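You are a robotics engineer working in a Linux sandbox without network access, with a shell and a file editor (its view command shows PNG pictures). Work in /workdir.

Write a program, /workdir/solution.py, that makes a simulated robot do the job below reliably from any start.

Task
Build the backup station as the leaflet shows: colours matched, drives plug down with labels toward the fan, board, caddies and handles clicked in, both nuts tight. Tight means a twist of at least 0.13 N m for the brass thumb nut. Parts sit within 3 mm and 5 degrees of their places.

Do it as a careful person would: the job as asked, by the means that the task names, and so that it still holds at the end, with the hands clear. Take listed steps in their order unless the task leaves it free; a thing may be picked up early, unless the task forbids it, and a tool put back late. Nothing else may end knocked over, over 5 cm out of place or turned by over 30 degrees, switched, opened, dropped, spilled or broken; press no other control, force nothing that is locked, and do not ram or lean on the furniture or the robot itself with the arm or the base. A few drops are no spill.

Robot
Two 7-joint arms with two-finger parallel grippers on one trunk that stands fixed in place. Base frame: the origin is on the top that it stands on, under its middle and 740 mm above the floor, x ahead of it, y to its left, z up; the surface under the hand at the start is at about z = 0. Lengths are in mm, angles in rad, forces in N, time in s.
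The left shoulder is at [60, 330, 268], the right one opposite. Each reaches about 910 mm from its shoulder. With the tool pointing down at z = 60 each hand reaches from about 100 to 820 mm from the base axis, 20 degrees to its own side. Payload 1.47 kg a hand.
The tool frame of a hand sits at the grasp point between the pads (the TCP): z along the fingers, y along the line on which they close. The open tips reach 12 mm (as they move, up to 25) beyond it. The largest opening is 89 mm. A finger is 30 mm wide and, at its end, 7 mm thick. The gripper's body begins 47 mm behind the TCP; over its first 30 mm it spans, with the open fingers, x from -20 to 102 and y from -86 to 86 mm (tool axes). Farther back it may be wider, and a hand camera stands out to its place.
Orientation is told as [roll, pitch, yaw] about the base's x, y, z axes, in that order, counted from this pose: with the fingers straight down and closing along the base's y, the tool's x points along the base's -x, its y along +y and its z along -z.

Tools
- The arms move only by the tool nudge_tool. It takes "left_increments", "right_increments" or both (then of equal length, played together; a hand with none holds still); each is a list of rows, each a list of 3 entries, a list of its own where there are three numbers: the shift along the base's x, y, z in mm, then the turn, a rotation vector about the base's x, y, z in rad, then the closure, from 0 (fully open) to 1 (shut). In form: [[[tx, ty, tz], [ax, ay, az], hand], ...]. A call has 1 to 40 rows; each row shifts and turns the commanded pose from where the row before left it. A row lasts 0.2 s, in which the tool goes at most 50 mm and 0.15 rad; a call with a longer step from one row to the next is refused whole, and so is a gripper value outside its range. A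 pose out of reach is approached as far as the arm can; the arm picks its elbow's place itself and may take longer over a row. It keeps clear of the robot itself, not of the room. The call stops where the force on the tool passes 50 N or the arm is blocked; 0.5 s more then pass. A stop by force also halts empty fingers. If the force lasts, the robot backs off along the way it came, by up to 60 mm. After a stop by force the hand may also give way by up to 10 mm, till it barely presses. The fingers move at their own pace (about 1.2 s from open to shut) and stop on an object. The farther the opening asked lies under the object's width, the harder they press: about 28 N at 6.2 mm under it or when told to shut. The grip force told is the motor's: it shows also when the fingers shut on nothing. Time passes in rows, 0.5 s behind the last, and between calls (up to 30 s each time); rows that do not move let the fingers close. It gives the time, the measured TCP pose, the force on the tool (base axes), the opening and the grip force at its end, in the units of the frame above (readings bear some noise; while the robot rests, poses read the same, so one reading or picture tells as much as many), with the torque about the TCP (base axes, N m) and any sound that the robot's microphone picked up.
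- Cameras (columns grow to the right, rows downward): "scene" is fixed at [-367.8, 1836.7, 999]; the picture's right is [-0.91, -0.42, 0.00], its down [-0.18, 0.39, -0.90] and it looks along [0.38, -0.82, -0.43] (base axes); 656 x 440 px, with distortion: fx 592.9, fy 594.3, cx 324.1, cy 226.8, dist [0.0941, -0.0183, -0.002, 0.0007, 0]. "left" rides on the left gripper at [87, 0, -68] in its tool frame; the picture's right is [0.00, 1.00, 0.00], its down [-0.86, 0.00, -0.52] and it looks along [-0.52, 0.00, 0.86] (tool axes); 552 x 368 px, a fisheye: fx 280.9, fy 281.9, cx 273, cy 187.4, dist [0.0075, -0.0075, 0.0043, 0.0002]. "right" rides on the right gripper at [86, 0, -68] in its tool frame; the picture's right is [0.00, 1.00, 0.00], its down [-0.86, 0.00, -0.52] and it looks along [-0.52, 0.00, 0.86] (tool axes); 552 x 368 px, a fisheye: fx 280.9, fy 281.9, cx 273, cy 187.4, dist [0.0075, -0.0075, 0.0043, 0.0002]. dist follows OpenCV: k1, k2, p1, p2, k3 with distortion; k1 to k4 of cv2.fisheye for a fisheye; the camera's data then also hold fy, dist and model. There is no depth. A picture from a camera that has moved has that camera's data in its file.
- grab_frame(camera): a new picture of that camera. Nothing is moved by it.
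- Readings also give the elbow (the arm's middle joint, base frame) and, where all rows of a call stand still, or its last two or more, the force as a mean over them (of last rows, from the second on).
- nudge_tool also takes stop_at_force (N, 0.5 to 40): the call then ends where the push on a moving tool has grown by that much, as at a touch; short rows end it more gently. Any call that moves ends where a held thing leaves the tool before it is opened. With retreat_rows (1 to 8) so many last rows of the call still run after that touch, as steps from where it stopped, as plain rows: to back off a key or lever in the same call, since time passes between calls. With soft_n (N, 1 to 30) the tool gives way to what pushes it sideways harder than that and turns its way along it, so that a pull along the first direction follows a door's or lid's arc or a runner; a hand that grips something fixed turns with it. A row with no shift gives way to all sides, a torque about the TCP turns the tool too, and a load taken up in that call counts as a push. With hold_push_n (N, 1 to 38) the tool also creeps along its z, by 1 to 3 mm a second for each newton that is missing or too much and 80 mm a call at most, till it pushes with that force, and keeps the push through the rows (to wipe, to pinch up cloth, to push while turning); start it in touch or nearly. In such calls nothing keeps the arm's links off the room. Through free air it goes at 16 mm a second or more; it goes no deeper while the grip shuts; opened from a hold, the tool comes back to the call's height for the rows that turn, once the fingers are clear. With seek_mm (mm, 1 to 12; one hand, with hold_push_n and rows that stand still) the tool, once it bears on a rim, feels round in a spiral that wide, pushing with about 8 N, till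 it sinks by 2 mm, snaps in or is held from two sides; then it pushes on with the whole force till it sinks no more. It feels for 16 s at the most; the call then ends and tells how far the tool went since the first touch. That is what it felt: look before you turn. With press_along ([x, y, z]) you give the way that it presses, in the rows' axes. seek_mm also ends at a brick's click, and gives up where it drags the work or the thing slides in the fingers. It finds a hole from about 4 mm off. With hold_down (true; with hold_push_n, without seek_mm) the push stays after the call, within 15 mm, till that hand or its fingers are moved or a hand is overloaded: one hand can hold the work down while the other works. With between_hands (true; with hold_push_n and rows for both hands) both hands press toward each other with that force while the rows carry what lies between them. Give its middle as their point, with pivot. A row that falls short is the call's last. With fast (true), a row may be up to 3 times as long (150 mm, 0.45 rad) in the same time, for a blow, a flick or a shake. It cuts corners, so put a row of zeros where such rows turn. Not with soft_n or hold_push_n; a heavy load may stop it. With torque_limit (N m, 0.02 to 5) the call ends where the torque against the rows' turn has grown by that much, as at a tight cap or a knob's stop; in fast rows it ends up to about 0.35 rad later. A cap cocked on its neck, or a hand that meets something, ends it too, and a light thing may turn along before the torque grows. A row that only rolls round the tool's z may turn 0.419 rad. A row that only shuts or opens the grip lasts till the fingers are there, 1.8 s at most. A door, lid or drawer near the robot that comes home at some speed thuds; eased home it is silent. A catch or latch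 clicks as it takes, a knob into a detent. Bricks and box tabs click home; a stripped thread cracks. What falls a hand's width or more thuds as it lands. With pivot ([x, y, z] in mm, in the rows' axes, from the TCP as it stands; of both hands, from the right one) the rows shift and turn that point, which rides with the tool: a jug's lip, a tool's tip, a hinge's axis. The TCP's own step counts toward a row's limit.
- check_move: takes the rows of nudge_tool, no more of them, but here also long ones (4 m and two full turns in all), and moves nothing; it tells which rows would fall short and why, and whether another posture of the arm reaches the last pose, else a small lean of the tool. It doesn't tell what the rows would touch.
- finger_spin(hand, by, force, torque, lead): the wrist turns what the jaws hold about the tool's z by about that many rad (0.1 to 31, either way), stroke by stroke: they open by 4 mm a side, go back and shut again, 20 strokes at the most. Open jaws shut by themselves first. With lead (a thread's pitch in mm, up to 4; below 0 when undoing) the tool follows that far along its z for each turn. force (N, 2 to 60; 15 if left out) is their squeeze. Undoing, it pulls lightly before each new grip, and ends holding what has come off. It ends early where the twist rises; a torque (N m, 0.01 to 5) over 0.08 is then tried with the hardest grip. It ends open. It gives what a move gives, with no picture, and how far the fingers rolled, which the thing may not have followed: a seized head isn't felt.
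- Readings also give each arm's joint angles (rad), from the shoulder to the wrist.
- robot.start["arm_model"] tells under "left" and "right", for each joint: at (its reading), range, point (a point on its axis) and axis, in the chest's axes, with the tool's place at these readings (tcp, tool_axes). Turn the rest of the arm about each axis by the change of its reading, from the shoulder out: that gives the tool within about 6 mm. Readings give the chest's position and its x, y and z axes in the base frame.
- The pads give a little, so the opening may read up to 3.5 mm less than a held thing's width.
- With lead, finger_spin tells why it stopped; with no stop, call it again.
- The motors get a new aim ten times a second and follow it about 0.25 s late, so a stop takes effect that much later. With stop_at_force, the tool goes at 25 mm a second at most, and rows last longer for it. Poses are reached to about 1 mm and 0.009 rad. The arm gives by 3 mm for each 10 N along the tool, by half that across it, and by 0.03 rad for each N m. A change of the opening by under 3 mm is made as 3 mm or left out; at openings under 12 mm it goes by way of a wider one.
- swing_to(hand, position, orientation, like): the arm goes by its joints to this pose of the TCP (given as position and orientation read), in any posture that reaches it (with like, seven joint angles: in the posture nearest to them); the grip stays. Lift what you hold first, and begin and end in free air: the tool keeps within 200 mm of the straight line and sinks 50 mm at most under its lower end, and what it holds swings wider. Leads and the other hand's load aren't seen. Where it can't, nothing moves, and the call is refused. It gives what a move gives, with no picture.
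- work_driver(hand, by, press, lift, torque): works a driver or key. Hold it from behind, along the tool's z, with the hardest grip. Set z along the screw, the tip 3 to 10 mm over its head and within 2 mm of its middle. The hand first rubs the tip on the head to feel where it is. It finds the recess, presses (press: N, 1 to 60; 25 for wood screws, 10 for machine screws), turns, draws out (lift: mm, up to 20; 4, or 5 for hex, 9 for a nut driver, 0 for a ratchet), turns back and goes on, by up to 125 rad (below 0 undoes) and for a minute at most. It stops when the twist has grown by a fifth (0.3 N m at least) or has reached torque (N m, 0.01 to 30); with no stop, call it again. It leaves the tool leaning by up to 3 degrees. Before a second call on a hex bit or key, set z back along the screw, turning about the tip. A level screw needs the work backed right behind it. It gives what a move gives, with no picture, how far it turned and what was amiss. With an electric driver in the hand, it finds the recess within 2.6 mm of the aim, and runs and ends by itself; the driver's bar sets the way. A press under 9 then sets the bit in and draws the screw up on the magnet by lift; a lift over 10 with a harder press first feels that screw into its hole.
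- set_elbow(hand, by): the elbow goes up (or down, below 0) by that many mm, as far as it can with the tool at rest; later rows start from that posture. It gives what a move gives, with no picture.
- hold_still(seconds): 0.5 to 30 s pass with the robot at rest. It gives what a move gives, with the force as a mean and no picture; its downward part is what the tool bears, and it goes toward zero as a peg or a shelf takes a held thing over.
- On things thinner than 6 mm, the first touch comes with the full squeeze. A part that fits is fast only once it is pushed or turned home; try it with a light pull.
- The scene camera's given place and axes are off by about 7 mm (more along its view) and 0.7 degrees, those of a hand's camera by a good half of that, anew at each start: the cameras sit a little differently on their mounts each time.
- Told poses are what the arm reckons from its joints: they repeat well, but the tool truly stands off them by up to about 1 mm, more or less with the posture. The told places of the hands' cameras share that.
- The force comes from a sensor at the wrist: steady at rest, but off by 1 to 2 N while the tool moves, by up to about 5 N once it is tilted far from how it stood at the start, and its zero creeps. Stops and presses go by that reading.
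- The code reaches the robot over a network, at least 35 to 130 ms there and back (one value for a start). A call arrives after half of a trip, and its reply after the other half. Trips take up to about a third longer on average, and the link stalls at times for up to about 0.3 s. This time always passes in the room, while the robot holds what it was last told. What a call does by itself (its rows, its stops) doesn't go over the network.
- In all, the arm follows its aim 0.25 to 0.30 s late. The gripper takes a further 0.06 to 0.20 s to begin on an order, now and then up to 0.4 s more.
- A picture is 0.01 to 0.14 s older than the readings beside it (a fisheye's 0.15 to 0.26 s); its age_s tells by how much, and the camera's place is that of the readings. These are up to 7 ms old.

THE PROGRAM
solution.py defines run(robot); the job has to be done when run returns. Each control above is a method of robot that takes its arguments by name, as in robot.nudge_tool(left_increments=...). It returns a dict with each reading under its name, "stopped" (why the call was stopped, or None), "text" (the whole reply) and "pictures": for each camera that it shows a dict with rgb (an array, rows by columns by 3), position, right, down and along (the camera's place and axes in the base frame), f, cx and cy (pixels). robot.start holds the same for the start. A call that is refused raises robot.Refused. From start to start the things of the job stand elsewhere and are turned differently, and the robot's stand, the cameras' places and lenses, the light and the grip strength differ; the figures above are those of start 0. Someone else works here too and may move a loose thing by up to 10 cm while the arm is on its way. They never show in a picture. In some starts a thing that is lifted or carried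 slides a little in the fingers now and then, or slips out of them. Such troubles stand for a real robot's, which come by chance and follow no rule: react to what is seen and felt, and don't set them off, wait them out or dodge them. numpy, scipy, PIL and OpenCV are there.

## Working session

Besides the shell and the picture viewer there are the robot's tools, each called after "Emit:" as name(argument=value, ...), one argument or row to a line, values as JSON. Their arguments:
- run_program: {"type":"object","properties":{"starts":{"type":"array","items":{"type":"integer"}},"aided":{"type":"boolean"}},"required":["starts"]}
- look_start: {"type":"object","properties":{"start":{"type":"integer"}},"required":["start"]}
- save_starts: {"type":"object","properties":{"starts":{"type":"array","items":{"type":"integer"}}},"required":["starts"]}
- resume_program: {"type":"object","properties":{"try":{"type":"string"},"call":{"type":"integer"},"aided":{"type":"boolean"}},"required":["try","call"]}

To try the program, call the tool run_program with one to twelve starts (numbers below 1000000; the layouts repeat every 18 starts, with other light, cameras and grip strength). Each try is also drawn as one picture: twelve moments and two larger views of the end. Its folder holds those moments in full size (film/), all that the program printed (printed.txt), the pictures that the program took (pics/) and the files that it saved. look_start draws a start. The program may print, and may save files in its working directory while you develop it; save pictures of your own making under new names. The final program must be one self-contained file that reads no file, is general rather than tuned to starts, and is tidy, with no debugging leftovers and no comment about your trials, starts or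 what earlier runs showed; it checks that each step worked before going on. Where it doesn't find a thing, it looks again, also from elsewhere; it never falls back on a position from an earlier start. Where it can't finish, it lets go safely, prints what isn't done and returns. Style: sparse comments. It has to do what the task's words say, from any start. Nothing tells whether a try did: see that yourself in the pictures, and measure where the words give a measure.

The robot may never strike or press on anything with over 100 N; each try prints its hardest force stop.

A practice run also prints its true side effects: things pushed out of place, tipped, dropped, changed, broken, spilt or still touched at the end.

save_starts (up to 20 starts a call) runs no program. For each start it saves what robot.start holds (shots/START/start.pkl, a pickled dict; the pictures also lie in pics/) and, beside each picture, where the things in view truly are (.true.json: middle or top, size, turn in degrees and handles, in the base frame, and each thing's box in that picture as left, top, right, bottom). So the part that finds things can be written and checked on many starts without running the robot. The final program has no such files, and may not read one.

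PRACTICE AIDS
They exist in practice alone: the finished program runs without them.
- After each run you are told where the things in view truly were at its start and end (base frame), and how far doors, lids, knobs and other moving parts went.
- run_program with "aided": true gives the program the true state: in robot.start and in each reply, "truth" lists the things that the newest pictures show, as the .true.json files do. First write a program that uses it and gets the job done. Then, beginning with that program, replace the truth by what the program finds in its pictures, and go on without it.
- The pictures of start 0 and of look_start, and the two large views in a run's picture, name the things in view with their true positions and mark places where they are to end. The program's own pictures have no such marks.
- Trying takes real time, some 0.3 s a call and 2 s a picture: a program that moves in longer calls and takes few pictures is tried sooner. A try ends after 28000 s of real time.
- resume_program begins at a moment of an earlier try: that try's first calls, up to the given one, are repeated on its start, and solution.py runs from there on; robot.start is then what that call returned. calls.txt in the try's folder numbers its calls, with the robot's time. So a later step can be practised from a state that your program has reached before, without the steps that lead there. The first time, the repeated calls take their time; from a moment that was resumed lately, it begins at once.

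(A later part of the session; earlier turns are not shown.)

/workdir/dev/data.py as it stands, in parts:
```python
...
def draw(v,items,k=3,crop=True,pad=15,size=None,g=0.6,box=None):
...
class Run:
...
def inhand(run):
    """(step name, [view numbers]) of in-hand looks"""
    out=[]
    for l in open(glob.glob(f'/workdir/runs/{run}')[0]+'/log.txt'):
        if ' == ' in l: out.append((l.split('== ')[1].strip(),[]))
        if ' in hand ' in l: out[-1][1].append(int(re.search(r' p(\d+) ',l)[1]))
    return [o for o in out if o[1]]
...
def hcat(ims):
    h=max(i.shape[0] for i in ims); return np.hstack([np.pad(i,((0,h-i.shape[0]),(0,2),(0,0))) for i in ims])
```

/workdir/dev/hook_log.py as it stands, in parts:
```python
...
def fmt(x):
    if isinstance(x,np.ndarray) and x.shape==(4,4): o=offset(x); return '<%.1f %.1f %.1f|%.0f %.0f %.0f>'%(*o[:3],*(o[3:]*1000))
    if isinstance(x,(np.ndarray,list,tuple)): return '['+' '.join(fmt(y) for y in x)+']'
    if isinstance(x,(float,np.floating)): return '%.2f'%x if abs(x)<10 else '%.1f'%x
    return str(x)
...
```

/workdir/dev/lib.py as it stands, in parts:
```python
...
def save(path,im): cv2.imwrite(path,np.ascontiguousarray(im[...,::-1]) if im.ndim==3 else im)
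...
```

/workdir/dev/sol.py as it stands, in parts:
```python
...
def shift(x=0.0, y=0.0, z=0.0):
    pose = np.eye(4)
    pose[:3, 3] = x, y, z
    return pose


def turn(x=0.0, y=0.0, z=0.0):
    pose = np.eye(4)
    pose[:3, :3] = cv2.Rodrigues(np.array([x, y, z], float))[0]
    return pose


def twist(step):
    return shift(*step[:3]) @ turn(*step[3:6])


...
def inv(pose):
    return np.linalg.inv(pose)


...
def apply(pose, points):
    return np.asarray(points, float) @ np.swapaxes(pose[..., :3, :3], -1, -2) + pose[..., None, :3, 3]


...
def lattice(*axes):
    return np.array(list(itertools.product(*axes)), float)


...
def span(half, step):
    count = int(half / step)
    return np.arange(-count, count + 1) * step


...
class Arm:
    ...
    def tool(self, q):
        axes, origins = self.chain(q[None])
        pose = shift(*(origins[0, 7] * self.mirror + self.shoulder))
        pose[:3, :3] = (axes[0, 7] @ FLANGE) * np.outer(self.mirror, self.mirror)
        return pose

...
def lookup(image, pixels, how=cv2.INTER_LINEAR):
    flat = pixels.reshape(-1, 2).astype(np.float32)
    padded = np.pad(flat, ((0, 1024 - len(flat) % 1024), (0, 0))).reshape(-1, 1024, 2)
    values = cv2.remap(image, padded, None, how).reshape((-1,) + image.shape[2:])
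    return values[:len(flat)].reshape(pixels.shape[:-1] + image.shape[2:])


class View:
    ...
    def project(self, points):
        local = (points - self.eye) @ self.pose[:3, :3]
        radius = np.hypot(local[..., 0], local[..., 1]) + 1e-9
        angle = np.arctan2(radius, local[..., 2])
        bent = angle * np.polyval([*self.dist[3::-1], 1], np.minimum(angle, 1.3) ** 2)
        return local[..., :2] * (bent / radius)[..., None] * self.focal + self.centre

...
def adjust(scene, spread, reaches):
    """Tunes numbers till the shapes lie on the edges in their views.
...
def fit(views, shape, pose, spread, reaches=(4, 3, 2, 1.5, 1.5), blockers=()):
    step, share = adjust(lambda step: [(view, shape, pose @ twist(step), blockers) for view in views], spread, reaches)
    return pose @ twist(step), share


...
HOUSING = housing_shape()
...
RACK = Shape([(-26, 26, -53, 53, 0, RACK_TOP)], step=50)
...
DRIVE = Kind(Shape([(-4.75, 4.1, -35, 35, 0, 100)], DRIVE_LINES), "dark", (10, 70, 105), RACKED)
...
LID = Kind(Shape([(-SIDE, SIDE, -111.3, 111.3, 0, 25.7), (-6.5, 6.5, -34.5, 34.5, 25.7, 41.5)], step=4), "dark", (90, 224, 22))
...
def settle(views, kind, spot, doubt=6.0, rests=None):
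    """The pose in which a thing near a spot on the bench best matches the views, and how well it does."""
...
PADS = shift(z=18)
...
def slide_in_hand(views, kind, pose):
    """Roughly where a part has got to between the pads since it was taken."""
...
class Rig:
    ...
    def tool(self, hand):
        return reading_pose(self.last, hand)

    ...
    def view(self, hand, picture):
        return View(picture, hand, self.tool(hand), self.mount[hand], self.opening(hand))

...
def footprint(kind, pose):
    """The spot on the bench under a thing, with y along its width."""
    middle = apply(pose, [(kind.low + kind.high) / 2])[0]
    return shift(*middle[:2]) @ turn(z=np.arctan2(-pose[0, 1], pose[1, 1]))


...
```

```bash
cd /workdir/dev; ./st 021_start76 'drive' 130 | grep -E '==|front|close|taken|fed'; for r in 020_start78 020_start84 019_start71; do ./st $r 'lid' 110 | grep -v 'trim\|bore\|choice\|candid'; done
```

```text
c322 p-1 == drive in the blue caddy
c328 p1 front [0.13 0.34]
c332 p2 close left - 0.6 0.71 <473.0 197.4 5.9|-0 0 -1694>
c339 p2 taken 497.1 70.0 <0.4 0.0 0.1|0 2 0>
c364 p5 fed <-0.7 -0.1 76.6|3 -0 -31>
c379 p6 == drive in the green caddy
c385 p8 front [0.31 0.14]
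c389 p9 close left - 0.91 0.4 <475.1 236.5 5.7|0 -1 1496>
c396 p9 taken 572.4 70.0 <-0.4 0.0 0.2|0 -3 0>
c413 p12 fed <0.4 -0.4 77.0|5 -6 -3>
c428 p13 == drive in the yellow caddy
c434 p15 front [0.16 0.26]
c438 p16 close left - 0.64 0.78 <481.1 311.3 5.9|-0 0 -1709>
c445 p16 taken 641.8 70.4 <-0.4 0.0 0.1|0 -3 0>
c587 p19 fed <0.7 -0.4 75.8|-2 -2 -41>
c602 p20 == drive in the red caddy
c609 p22 front [0.5 0.14]
c613 p23 close left - 0.88 0.45 <477.8 274.3 5.8|-0 -1 1494>
c616 p23 taken 827.1 69.6 <0.1 0.0 -0.1|0 5 0>
c636 p26 fed <0.8 -0.7 77.3|7 -3 -3>
c766 p116 == lid
c770 p117 close right - 0.59 0.9 <197.1 15.0 0.1|0 0 195>
c776 p117 taken 1159.7 14.1 <-0.7 0.0 -0.2|-0 5 -0>
c780 p118 in hand 0.81 <0.3 -0.0 0.3|3 0 -1>
c780 p118 housing 0.58 <0.6 -3.3 0.2|0 0 -1>
c784 p119 in hand 0.83 <0.2 -0.1 0.0|0 2 -1>
c791 p119 stuck [0.0 0.0] 112.0 -31.4
c800 p119 stuck [0.0 -1.7] 114.7 -58.4
c812 p119 stuck [0.0 1.7] 110.6 -57.9
c821 p119 stuck [-1.7 0.0] 111.9 -57.8
c828 p119 fed <2.1 -0.5 2.1|-0 2 1>
c829 p119 down <2.0 -0.3 0.5|2 2 1> [-0.3 -1.1 0.7]
c837 p120 touch 0.64
c838 p120 push 13 [-0.65 -0.11 12.9] 0.64
c839 p120 proud 0.64 [0.35 -0.01 3.41] 
c1175 p127 == lid
c1179 p128 close left - 0.81 0.9 <298.7 27.8 0.0|0 -0 83>
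c1185 p128 taken 1604.3 13.9 <-0.3 -0.0 -0.6|-0 2 0>
c1189 p129 in hand 0.64 <-0.5 -0.1 -0.1|-2 3 -3>
c1189 p129 housing 0.58 <-0.9 -4.6 -1.2|0 0 10>
c1193 p130 in hand 0.88 <-1.7 -0.2 -0.1|-3 7 -3>
c1203 p130 stuck [0.0 0.0] 111.9 29.3
c1216 p130 stuck [0.0 -1.7] 108.0 87.0
c1225 p130 stuck [0.0 1.7] 112.0 26.1
c1232 p130 stuck [-1.7 0.0] 112.7 100.8
c1241 p130 stuck [1.7 0.0] 112.0 21.9
c1250 p130 stuck [-1.7 -1.7] 112.7 -4.55
c1259 p130 stuck [-1.7 1.7] 113.2 53.9
c1268 p130 stuck [1.7 -1.7] 112.9 -27.4
c1290 p130 stuck [1.7 1.7] 105.7 -21.1
c1303 p130 fed <1.1 -0.3 0.6|38 -9 26>
c1303 p130 down <1.1 -0.3 0.6|38 -9 26> [-0.6 -0.1 0.4]
c1305 p130 TROUBLE stopped in row 3 (left hand): the force on the tool changed by as much as was asked; the co
c1317 p133 touch 0.54
c1318 p133 push 13 [0.78 0.06 11.9] 0.44
c1319 p133 proud 0.54 [0.98 -1.04 3.06] 
c753 p101 == lid
c757 p102 close right True 0.36 [1.34 0.0] <343.2 -430.8 -0.0|0 0 145>
c764 p104 close right True 0.41 [1.0 0.0] <342.8 -431.1 -0.0|-0 0 147>
c770 p104 taken 14.1 <0.6 0.0 0.4|-0 0 -0>
c774 p105 in hand 0.77 <-1.1 -0.0 -0.1|0 4 -0>
c774 p105 housing 0.61 <0.1 4.5 -0.8|-0 0 -10>
c778 p106 in hand 0.66 <-1.1 -0.0 -0.2|2 5 -1>
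c782 p106 stuck [0.0 0.0] 121.3 -33.6
c791 p106 stuck [0.0 -1.7] 121.3 0.8
c798 p106 stuck [0.0 1.7] 120.9 -43.1
c805 p106 stuck [-1.7 0.0] 121.2 -17.1
c812 p106 stuck [1.7 0.0] 110.3 -84.0
c821 p106 stuck [-1.7 -1.7] 113.6 -66.7
c837 p106 stuck [-1.7 1.7] 107.5 -65.7
c847 p106 fed <2.5 0.1 1.1|18 1 10>
c847 p106 down <2.5 0.1 1.1|18 1 10> [4.5 -0.6 -5.6]
c857 p107 touch 0.74
c858 p107 push 13 [-1.1 -0.47 13.0] 0.64
c859 p107 proud 0.64 [0.2 1.13 3.4] 
```

```bash
cd /workdir/dev; for r in ../runs/019* ../runs/020*; do ./st $(basename $r) 'lid' 110 | grep 'housing\|fed\|stuck' | awk -v r=$(basename $r) '/stuck/{n++;next}{$1=$2="";s=s $0}END{if(s)print r,n,s}'; done; cat > t.py <<'E'
from state import *
R=Run('020_start84'); v=R[129]; H=v.extra[0]
a=draw(v,[(HOUSING,H,[(LID.shape,v.tool@v.extra[1][1])])],3,size=640)
R=Run('021_start76'); v=R[16]
b=draw(v,[(DRIVE.shape,shift(481.1,311.3,5.9)@turn(z=-1.709))],4,size=500)
c=draw(R[23],[(DRIVE.shape,shift(477.8,274.3,5.8)@turn(z=1.494))],4,size=500)
save('/tmp/a.png',hcat([a,b,c]))
E
./py t.py
```

```text
019_start36    housing 0.57 <-0.3 0.8 -0.8|0 0 8>  fed <0.9 -0.1 3.7|4 1 -3>
019_start37    housing 0.7 <0.6 -0.7 -0.9|-0 2 2>  fed <-0.7 0.2 0.4|-2 -2 1>
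019_start56    housing 0.68 <0.1 -0.7 -0.2|-0 1 -4>  fed <0.0 0.1 0.4|-4 1 4>
019_start61 1   housing 0.62 <-0.3 -0.7 -0.7|-0 -1 1>  fed <0.2 -1.2 1.2|4 -0 2>
019_start65    housing 0.63 <1.6 -1.3 -1.3|-0 -1 -7>  fed <-0.4 -0.7 1.0|-4 1 -2>
019_start71 7   housing 0.61 <0.1 4.5 -0.8|-0 0 -10>  fed <2.5 0.1 1.1|18 1 10>
020_start75    housing 0.54 <-0.3 -0.3 -0.6|-0 1 -2>  fed <0.1 0.0 0.4|-0 1 1>
020_start76    housing 0.62 <1.4 -0.4 -1.2|0 -1 -2>  fed <-0.5 0.5 0.5|1 -4 -3>
020_start78 4   housing 0.58 <0.6 -3.3 0.2|0 0 -1>  fed <2.1 -0.5 2.1|-0 2 1>
020_start80    housing 0.55 <0.8 -3.6 -1.0|0 -1 -1>  fed <-2.8 -1.2 1.3|-1 -5 -1>
020_start82    housing 0.68 <0.4 -1.2 -0.2|0 -1 -3>  fed <-0.4 0.1 1.1|1 -1 -2>
020_start84 9   housing 0.58 <-0.9 -4.6 -1.2|0 0 10>  fed <1.1 -0.3 0.6|38 -9 26>
020_start85    housing 0.66 <1.0 -1.4 -1.1|-0 -2 2>  fed <-1.6 -0.0 1.4|3 -10 -4>
020_start87    housing 0.59 <0.2 -0.6 -0.8|0 1 4>  fed <0.2 -0.0 1.3|-5 -0 -4>
```

View /tmp/a.png

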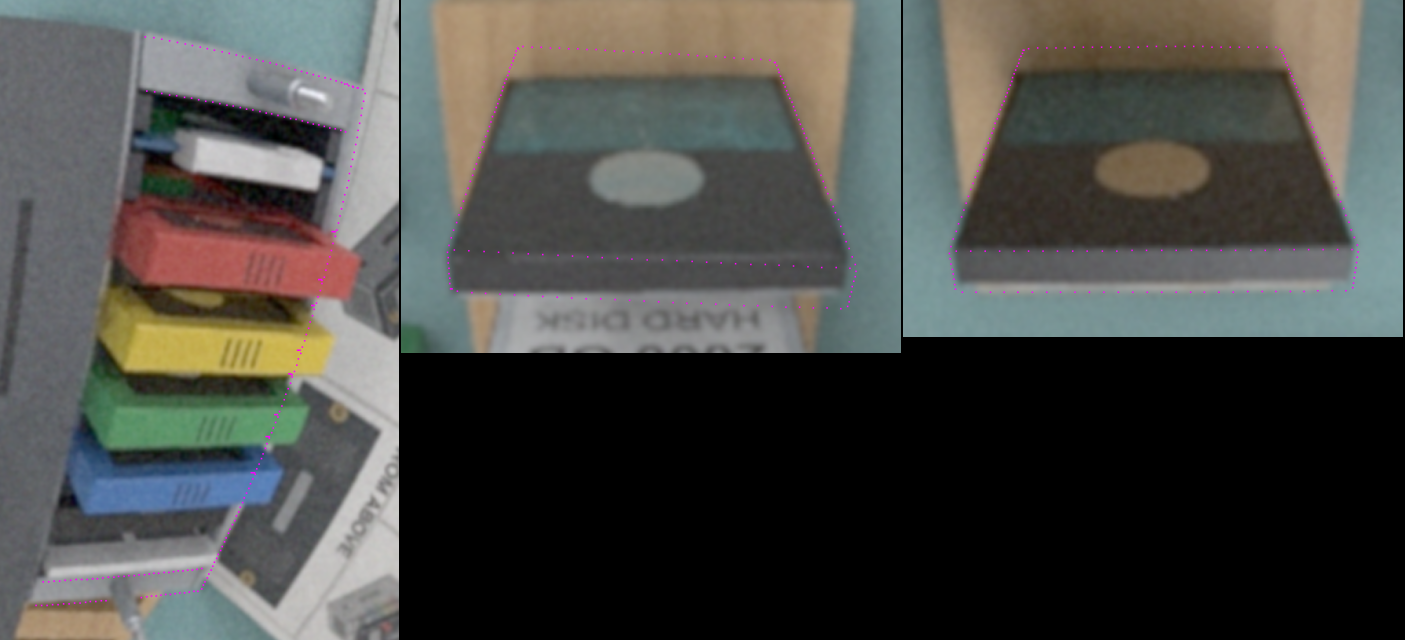

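```bash
cd /workdir/dev; cat > t.py <<'E'
from state import *
R=Run('021_start76'); vs=[R[k] for k in (14,15,16)]
good=shift(481.1,312,6)@turn(z=-1.647)
for V in (vs[:2],vs,vs[2:]):
    for d in (8,2):
        p,s=settle(V,DRIVE,footprint(DRIVE,good),d); print(len(V),d,fmt(p),s)
    for y in (-0.06,-0.03,0,0.03):
        p,s=fit(V,DRIVE.shape,good@turn(z=y),(3,3,.2,.002,.002,.03),blockers=[(RACK,footprint(DRIVE,good))]); print('   ',y,fmt(p),s)
save('/tmp/a.png',hcat([draw(v,[(DRIVE.shape,good,[(RACK,footprint(DRIVE,good))])],4,size=400) for v in vs]))
for d in sorted(glob.glob('../runs/019*')+glob.glob('../runs/020*')):
    o=[]
    for l in open(d+'/log.txt'):
        if ' == ' in l: on='drive' in l
        if ' close ' in l and on: c=l
        if ' taken ' in l and on: o.append(round(float(c.split()[-1][:-1])%3141.6))
    print(d[8:],o)
E
./py t.py
```

```text
2 8 <479.9 311.4 5.7|2 1 -1649> 0.55815524
2 2 <480.0 311.4 5.7|2 1 -1650> 0.5533837
    -0.06 <480.0 311.4 5.7|2 0 -1650> 0.55555177
    -0.03 <480.0 311.4 5.7|2 0 -1649> 0.5532725
    0 <479.9 311.4 5.7|2 1 -1649> 0.55210924
    0.03 <479.9 311.4 5.7|2 1 -1648> 0.56071013
3 8 <480.6 310.9 5.7|0 1 -1665> 0.56251276
3 2 <480.4 311.1 5.8|1 -0 -1658> 0.5520465
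    -0.06 <480.5 311.0 5.7|1 -0 -1660> 0.54918957
    -0.03 <480.5 311.0 5.8|1 -0 -1659> 0.54759276
    0 <480.4 311.1 5.8|1 -0 -1658> 0.5454539
    0.03 <480.4 311.1 5.8|1 -0 -1657> 0.5480544
1 8 <481.1 311.2 6.0|-0 0 -1711> 0.6291364
1 2 <481.1 311.2 5.9|-0 0 -1707> 0.6303779
    -0.06 <481.1 311.2 6.0|-0 0 -1710> 0.6356495
    -0.03 <481.0 311.3 5.9|-0 -0 -1700> 0.62724525
    0 <481.2 312.4 5.9|-1 0 -1660> 0.56643695
    0.03 <481.2 312.4 5.9|-1 0 -1658> 0.56648135
019_start36 [1504, 1503, 1506, 1506]
019_start37 [1489, 1502, 1494, 1496]
019_start56 [1412, 1416, 1418, 1422]
019_start57 [1594, 1600, 1599, 1601]
019_start58 [1494, 1498, 1501, 1499]
019_start61 [1318, 1325, 1317, 1317]
019_start65 [1661, 1661, 1669, 1666]
019_start71 [1545, 1552, 1558, 1559]
020_start75 [1610, 1603, 1601, 1605]
020_start76 [1567, 1493, 1438, 1495]
020_start77 []
020_start78 [1739, 1729, 1736, 1737]
020_start80 [1454, 1467, 1478, 1467]
020_start82 [1459, 1460, 1458, 1459]
020_start84 [1542, 1571, 1562, 1577]
020_start85 [1705, 1714, 1718, 1715]
020_start86 []
020_start87 [1333, 1313, 1321, 1318]
```

View /tmp/a.png

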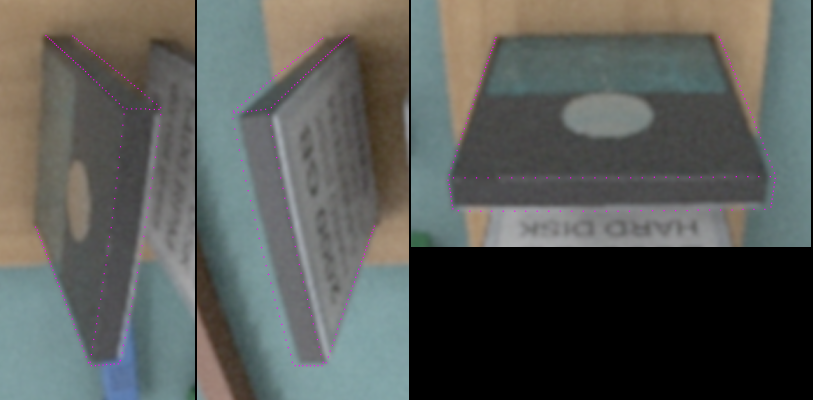

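```bash
cd /workdir/dev; cat > t.py <<'E'
from state import *
def pih(views,kind,pose,sy,reaches=(3,2,1.5,1.5)):
    def scene(numbers):
        stretch = np.diag([1, 1 + numbers[6], 1, 1])
        return [(view, kind.shape, view.tool @ PADS @ twist(numbers) @ stretch @ inv(PADS) @ pose, ()) for view in views]
    n,s=adjust(scene,(0.6,0.3,0.4,0.006,0.005,sy,0.003),reaches); return PADS@twist(n)@inv(PADS)@pose,s
for run in ('021_start76','020_start76','020_start84','020_start87'):
    R=Run(run)
    for name,ks in inhand(run):
        if 'drive' not in name: continue
        vs=[R[k] for k in ks[:3]]; taken=vs[-1].extra[1][0]; o=[]
        for sy,re_ in ((0.004,(3,2,1.5,1.5)),(0.02,(4,3,2,1.5,1.5))):
            kept,slid=(pih(vs,DRIVE,g,sy,re_) for g in (taken,slide_in_hand(vs,DRIVE,taken)))
            p,s=slid if slid[1]>kept[1]+.03 else kept
            o+=[fmt(s),fmt(inv(PADS)@p@inv(taken)@PADS)]
        print(run[-2:],name[13:17],*o)
R=Run('021_start76')
save('/tmp/a.png',hcat([draw(R[k],[(DRIVE.shape,R[k].tool@R[k].extra[1][0])],3,size=450) for k in (17,24)]))
E
./py t.py
```

```text
76 blue 0.64 <-0.1 0.5 0.7|8 2 -3> 0.85 <-0.0 0.0 1.4|9 1 -54>
76 gree 0.89 <0.0 0.1 1.4|-3 -1 -2> 0.89 <0.0 0.1 1.4|-4 -1 -4>
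76 yell 0.62 <-0.3 0.6 0.7|11 -1 -3> 0.85 <-0.2 -0.0 1.4|13 -2 -62>
76 red  0.83 <-0.2 0.1 1.3|-3 -0 -2> 0.84 <-0.2 0.1 1.3|-3 -0 -4>
76 blue 0.63 <-0.1 -0.6 2.0|-0 9 5> 0.83 <-0.0 0.0 2.0|-1 5 68>
76 gree 0.91 <-0.3 0.1 1.1|3 -2 -2> 0.91 <-0.3 0.0 1.1|3 -2 -4>
76 yell 0.67 <-0.1 0.5 0.5|6 -3 -2> 0.81 <0.1 0.0 1.3|7 -2 -54>
76 red  0.83 <-0.1 0.1 1.2|2 -3 -2> 0.84 <-0.1 0.1 1.2|2 -3 -4>
84 blue 0.76 <-0.2 0.3 0.8|-0 -1 -3> 0.90 <-0.1 -0.1 1.1|-1 1 -36>
84 gree 0.90 <-0.2 0.0 1.6|-2 5 -3> 0.90 <0.0 -0.0 1.3|-3 3 -7>
84 yell 0.71 <-0.9 0.1 0.5|6 4 -1> 0.74 <-0.6 -0.1 1.3|6 -1 -16>
84 red  0.89 <0.2 -0.0 1.5|-1 2 -3> 0.89 <0.3 -0.1 1.3|-2 2 -8>
87 blue 0.86 <-0.3 -0.2 1.6|2 1 4> 0.88 <-0.1 -0.1 1.4|3 -0 8>
87 gree 0.82 <-0.4 0.1 1.1|-1 -3 -2> 0.89 <-0.4 0.0 1.2|-1 -2 -10>
87 yell 0.91 <-0.7 -0.0 4.3|-1 4 -3> 0.91 <-0.7 -0.1 4.3|-1 4 -6>
87 red  0.93 <-0.4 0.0 1.7|-0 -1 -3> 0.94 <-0.4 -0.0 1.6|-1 -1 -7>
```

View /tmp/a.png

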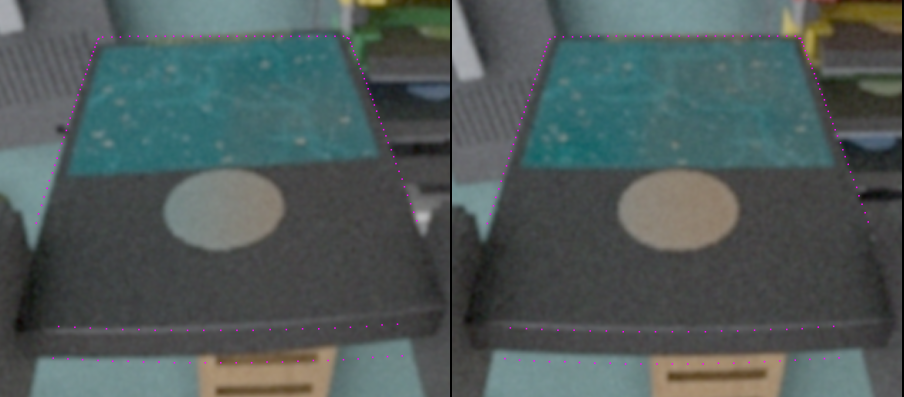

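```bash
cd /workdir/dev; cat ../runs/020*/log.txt | awk '/ == /{s=$NF} / proud /{a[s]=a[s]" "$5} END{for(k in a)print k":"a[k]}' | cut -c1-260; cat ../runs/020*/log.txt | grep ' trim ' | awk '{print $5}' | sort | uniq -c;  cat ../runs/019*/log.txt ../runs/020*/log.txt | awk '/ == /{s=$5} / front /{gsub(/[][]/,""); lo=$5<$6?$5:$6; hi=$5<$6?$6:$5; a[s]=a[s]" "lo"/"hi} END{for(k in a)print k":"a[k]}'
```

```text
fan: -0.46 -0.96 -0.36 -0.66 -0.46 -1.16 -0.56 -0.46 -0.76
board: 0.54 2.04 0.74 0.64 1.24 -0.06 0.54 0.64 0.34
lid: 0.54 0.24 0.64 0.34 0.44 0.54 0.44 0.14
caddy: 0.64 0.64 0.44 0.54 0.14 0.04 0.14 0.14 1.74 0.24 1.84 0.34 -0.36 -0.36 -0.26 -0.26 0.94 0.84 0.84 0.74 0.34 0.34 0.24 0.54 0.94 0.34 0.74 0.64 0.04 -0.06 0.04 0.04 1.04 0.54 0.94 0.74 0.14 0.24 0.24 0.04 0.14 0.44 -0.06 0.54 0.14 -0.06 -0.56 0.14 0.54 
filter: -0.26 1.04 0.24 0.04 0.34 -0.66 -0.16 0.14 -0.06
handle: 0.44 0.34 -0.06 0.04 0.04 -0.06 1.74 1.84 0.94 0.64 0.74 0.64 0.54 0.54 0.54 0.74 0.74 0.84 0.84 0.64 -0.46 -0.16 0.54 0.44 0.34 0.64 0.54 0.54 0.14 0.14 0.14 0.24
board: -0.01/0.22 -0.06/0.28 -0.01/0.36 0.01/0.27 -0.02/0.24 -0.03/0.31 -0.04/0.34 -0.03/0.31 -0.03/0.25 -0.04/0.22 -0.07/0.22 0.21/0.22 0.20/0.22 0.20/0.23 0.21/0.23 0.20/0.21 -0.03/0.29 0.04/0.29 -0.02/0.32 -0.07/0.26 -0.03/0.35 -0.08/0.33 -0.00/0.30
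drive: 0.15/0.27 0.13/0.29 0.12/0.29 0.35/0.36 0.12/0.49 0.14/0.25 0.13/0.49 0.12/0.30 0.12/0.50 0.14/0.26 0.11/0.28 0.13/0.47 0.11/0.49 0.16/0.28 0.14/0.32 0.13/0.16 0.14/0.51 0.14/0.50 0.16/0.27 0.15/0.50 0.13/0.33 0.14/0.52 0.14/0.25 0.12/0.35 0.14/0.49 0.13/0.50 0.18/0.26 0.12/0.35 0.14/0.25 0.11/0.47 0.16/0.26 0.14/0.31 0.12/0.30 0.12/0.50 0.16/0.27 0.14/0.33 0.13/0.30 0.14/0.50 0.13/0.34 0.14/0.30 0.16/0.27 0.13/0.52 0.13/0.26 0.10/0.26 0.13/0.30 0.13/0.48 0.14/0.25 0.11/0.26 0.14/0.33 0.43/0.50 0.13/0.48 0.13/0.25 0.13/0.32 0.13/0.27 0.42/0.54 0.49/0.53 0.13/0.49 0.16/0.27 0.10/0.28 0.13/0.32 0.13/0.49 0.14/0.27 0.10/0.35 0.14/0.50 0.14/0.51 0.13/0.26 0.13/0.34 0.15/0.50 0.15/0.51
green: -0.08/-0.08
blue: -0.31/-0.28
```

```bash
cd /workdir/dev; grep -A3 -E 'front \[(0.35 0.36|0.36 0.35|0.13 0.16|0.16 0.13|0.43 0.50|0.50 0.43|0.42 0.54|0.54 0.42|0.49 0.53|0.53 0.49|0.18 0.26|0.26 0.18)' ../runs/019*/log.txt ../runs/020*/log.txt | cut -c9-130; cat > t.py <<'E'
from state import *
for d in sorted(glob.glob('../runs/019*')+glob.glob('../runs/020*')):
    run=d[8:]; R=Run(run); o=[]
    for name,ks in inhand(run):
        if 'drive' not in name: continue
        v=R[ks[0]]; t=v.extra[1][0]; side=np.sign(t[0,0])
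        f=lambda zs,ys:np.median(lookup(v.hsv,v.project(apply(v.tool@t,lattice([5*side],ys,zs)))),0)
        a=f(range(70,94,4),span(26,4)); b=f(range(10,50,4),span(26,4))
        o.append('%s %.2f s%.2f'%('L' if side>0 else '-',a[2],b[1]))
    print(run,*o,sep=' | ')
E
./py t.py
```

```text
019_start36/log.txt: 664 c463 p65   front [0.35 0.36]
019_start36/log.txt- 670 c467 p66   close left True 0.25 [9.26 0.10] <527.8 308.0 6.0|-1 2 3041>
019_start36/log.txt- 674 c470 p67   candidates [[0.61 [497.0 279.2]]]
019_start36/log.txt- 679 c476 p69   front [0.49 0.12]

019_start57/log.txt: 634 c426 p59   front [0.13 0.16]
019_start57/log.txt- 640 c430 p60   close left True 0.28 [2.68 0.06] <449.4 385.1 5.9|1 -2 -3102>
019_start57/log.txt- 643 c433 p61   candidates [[0.65 [432.9 392.0]] [0.53 [422.2 354.1]]]
019_start57/log.txt- 649 c439 p63   front [0.51 0.14]

019_start65/log.txt: 459 c310 p45   front [0.18 0.26]
019_start65/log.txt- 466 c314 p46   close right True 0.72 [0.64 0.00] <442.1 69.7 5.5|2 -0 -1481>
019_start65/log.txt- 471 c317 p46   taken 69.6 <-0.0 0.0 0.3|0 1 0>
019_start65/log.txt- 479 c322 p47   in hand 0.74 <-0.8 -0.0 0.7|-1 -9 -2>

020_start80/log.txt: 691 c456 p65   front [0.43 0.50]
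020_start80/log.txt- 691 c456 p65   choice 0.71 [left True 0.00]
020_start80/log.txt- 697 c460 p66   close left - 0.16 0.09 <497.6 297.8 6.0|0 0 3133>
020_start80/log.txt- 700 c463 p67   candidates [[0.76 [480.1 286.8]]]

020_start82/log.txt: 658 c458 p65   front [0.42 0.54]
020_start82/log.txt- 658 c458 p65   choice 1.12 [right True 0.00]
020_start82/log.txt- 666 c462 p66   close right - 0.04 0.04 <404.4 -416.3 6.0|0 0 -1473>
020_start82/log.txt- 670 c465 p67   candidates []

020_start82/log.txt: 676 c471 p69   front [0.49 0.53]
020_start82/log.txt- 676 c471 p69   choice 0.72 [left True 0.00]
020_start82/log.txt- 683 c475 p70   close left - 0.33 0.07 <537.1 343.1 6.0|-0 1 3140>
020_start82/log.txt- 686 c478 p71   candidates [[0.70 [507.5 307.0]]]
019_start36 | L 0.39 s0.02 | L 0.38 s0.02 | L 0.36 s0.02 | L 0.35 s0.03
019_start37 | L 0.40 s0.03 | L 0.37 s0.03 | L 0.37 s0.02 | L 0.35 s0.03
019_start56 | L 0.38 s0.04 | L 0.37 s0.03 | L 0.36 s0.04 | L 0.34 s0.04
019_start57 | L 0.43 s0.03 | L 0.41 s0.04 | L 0.37 s0.04 | L 0.38 s0.03
019_start58 | L 0.43 s0.02 | L 0.38 s0.04 | - 0.12 s0.63 | L 0.37 s0.03
019_start61 | L 0.40 s0.03 | L 0.39 s0.03 | L 0.38 s0.02 | L 0.38 s0.03
019_start65 | L 0.43 s0.02 | L 0.43 s0.02 | L 0.43 s0.02 | L 0.42 s0.02
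019_start71 | - 0.07 s0.26 | - 0.07 s0.38 | - 0.08 s0.52 | - 0.08 s0.52
020_start75 | - 0.12 s0.46 | - 0.12 s0.57 | - 0.11 s0.63 | - 0.12 s0.58
020_start76 | - 0.11 s0.52 | - 0.12 s0.60 | - 0.12 s0.63 | - 0.12 s0.57
020_start77
020_start78 | - 0.10 s0.51 | - 0.10 s0.61 | - 0.10 s0.66 | - 0.11 s0.59
020_start80 | - 0.10 s0.50 | - 0.10 s0.60 | - 0.10 s0.63 | - 0.10 s0.57
020_start82 | - 0.11 s0.52 | - 0.11 s0.60 | - 0.11 s0.65 | - 0.11 s0.61
020_start84 | - 0.11 s0.54 | - 0.11 s0.67 | - 0.10 s0.66 | - 0.12 s0.64
020_start85 | - 0.12 s0.53 | - 0.12 s0.62 | L 0.39 s0.02 | - 0.12 s0.63
020_start86
020_start87 | - 0.11 s0.49 | - 0.12 s0.61 | - 0.11 s0.64 | - 0.12 s0.63
```

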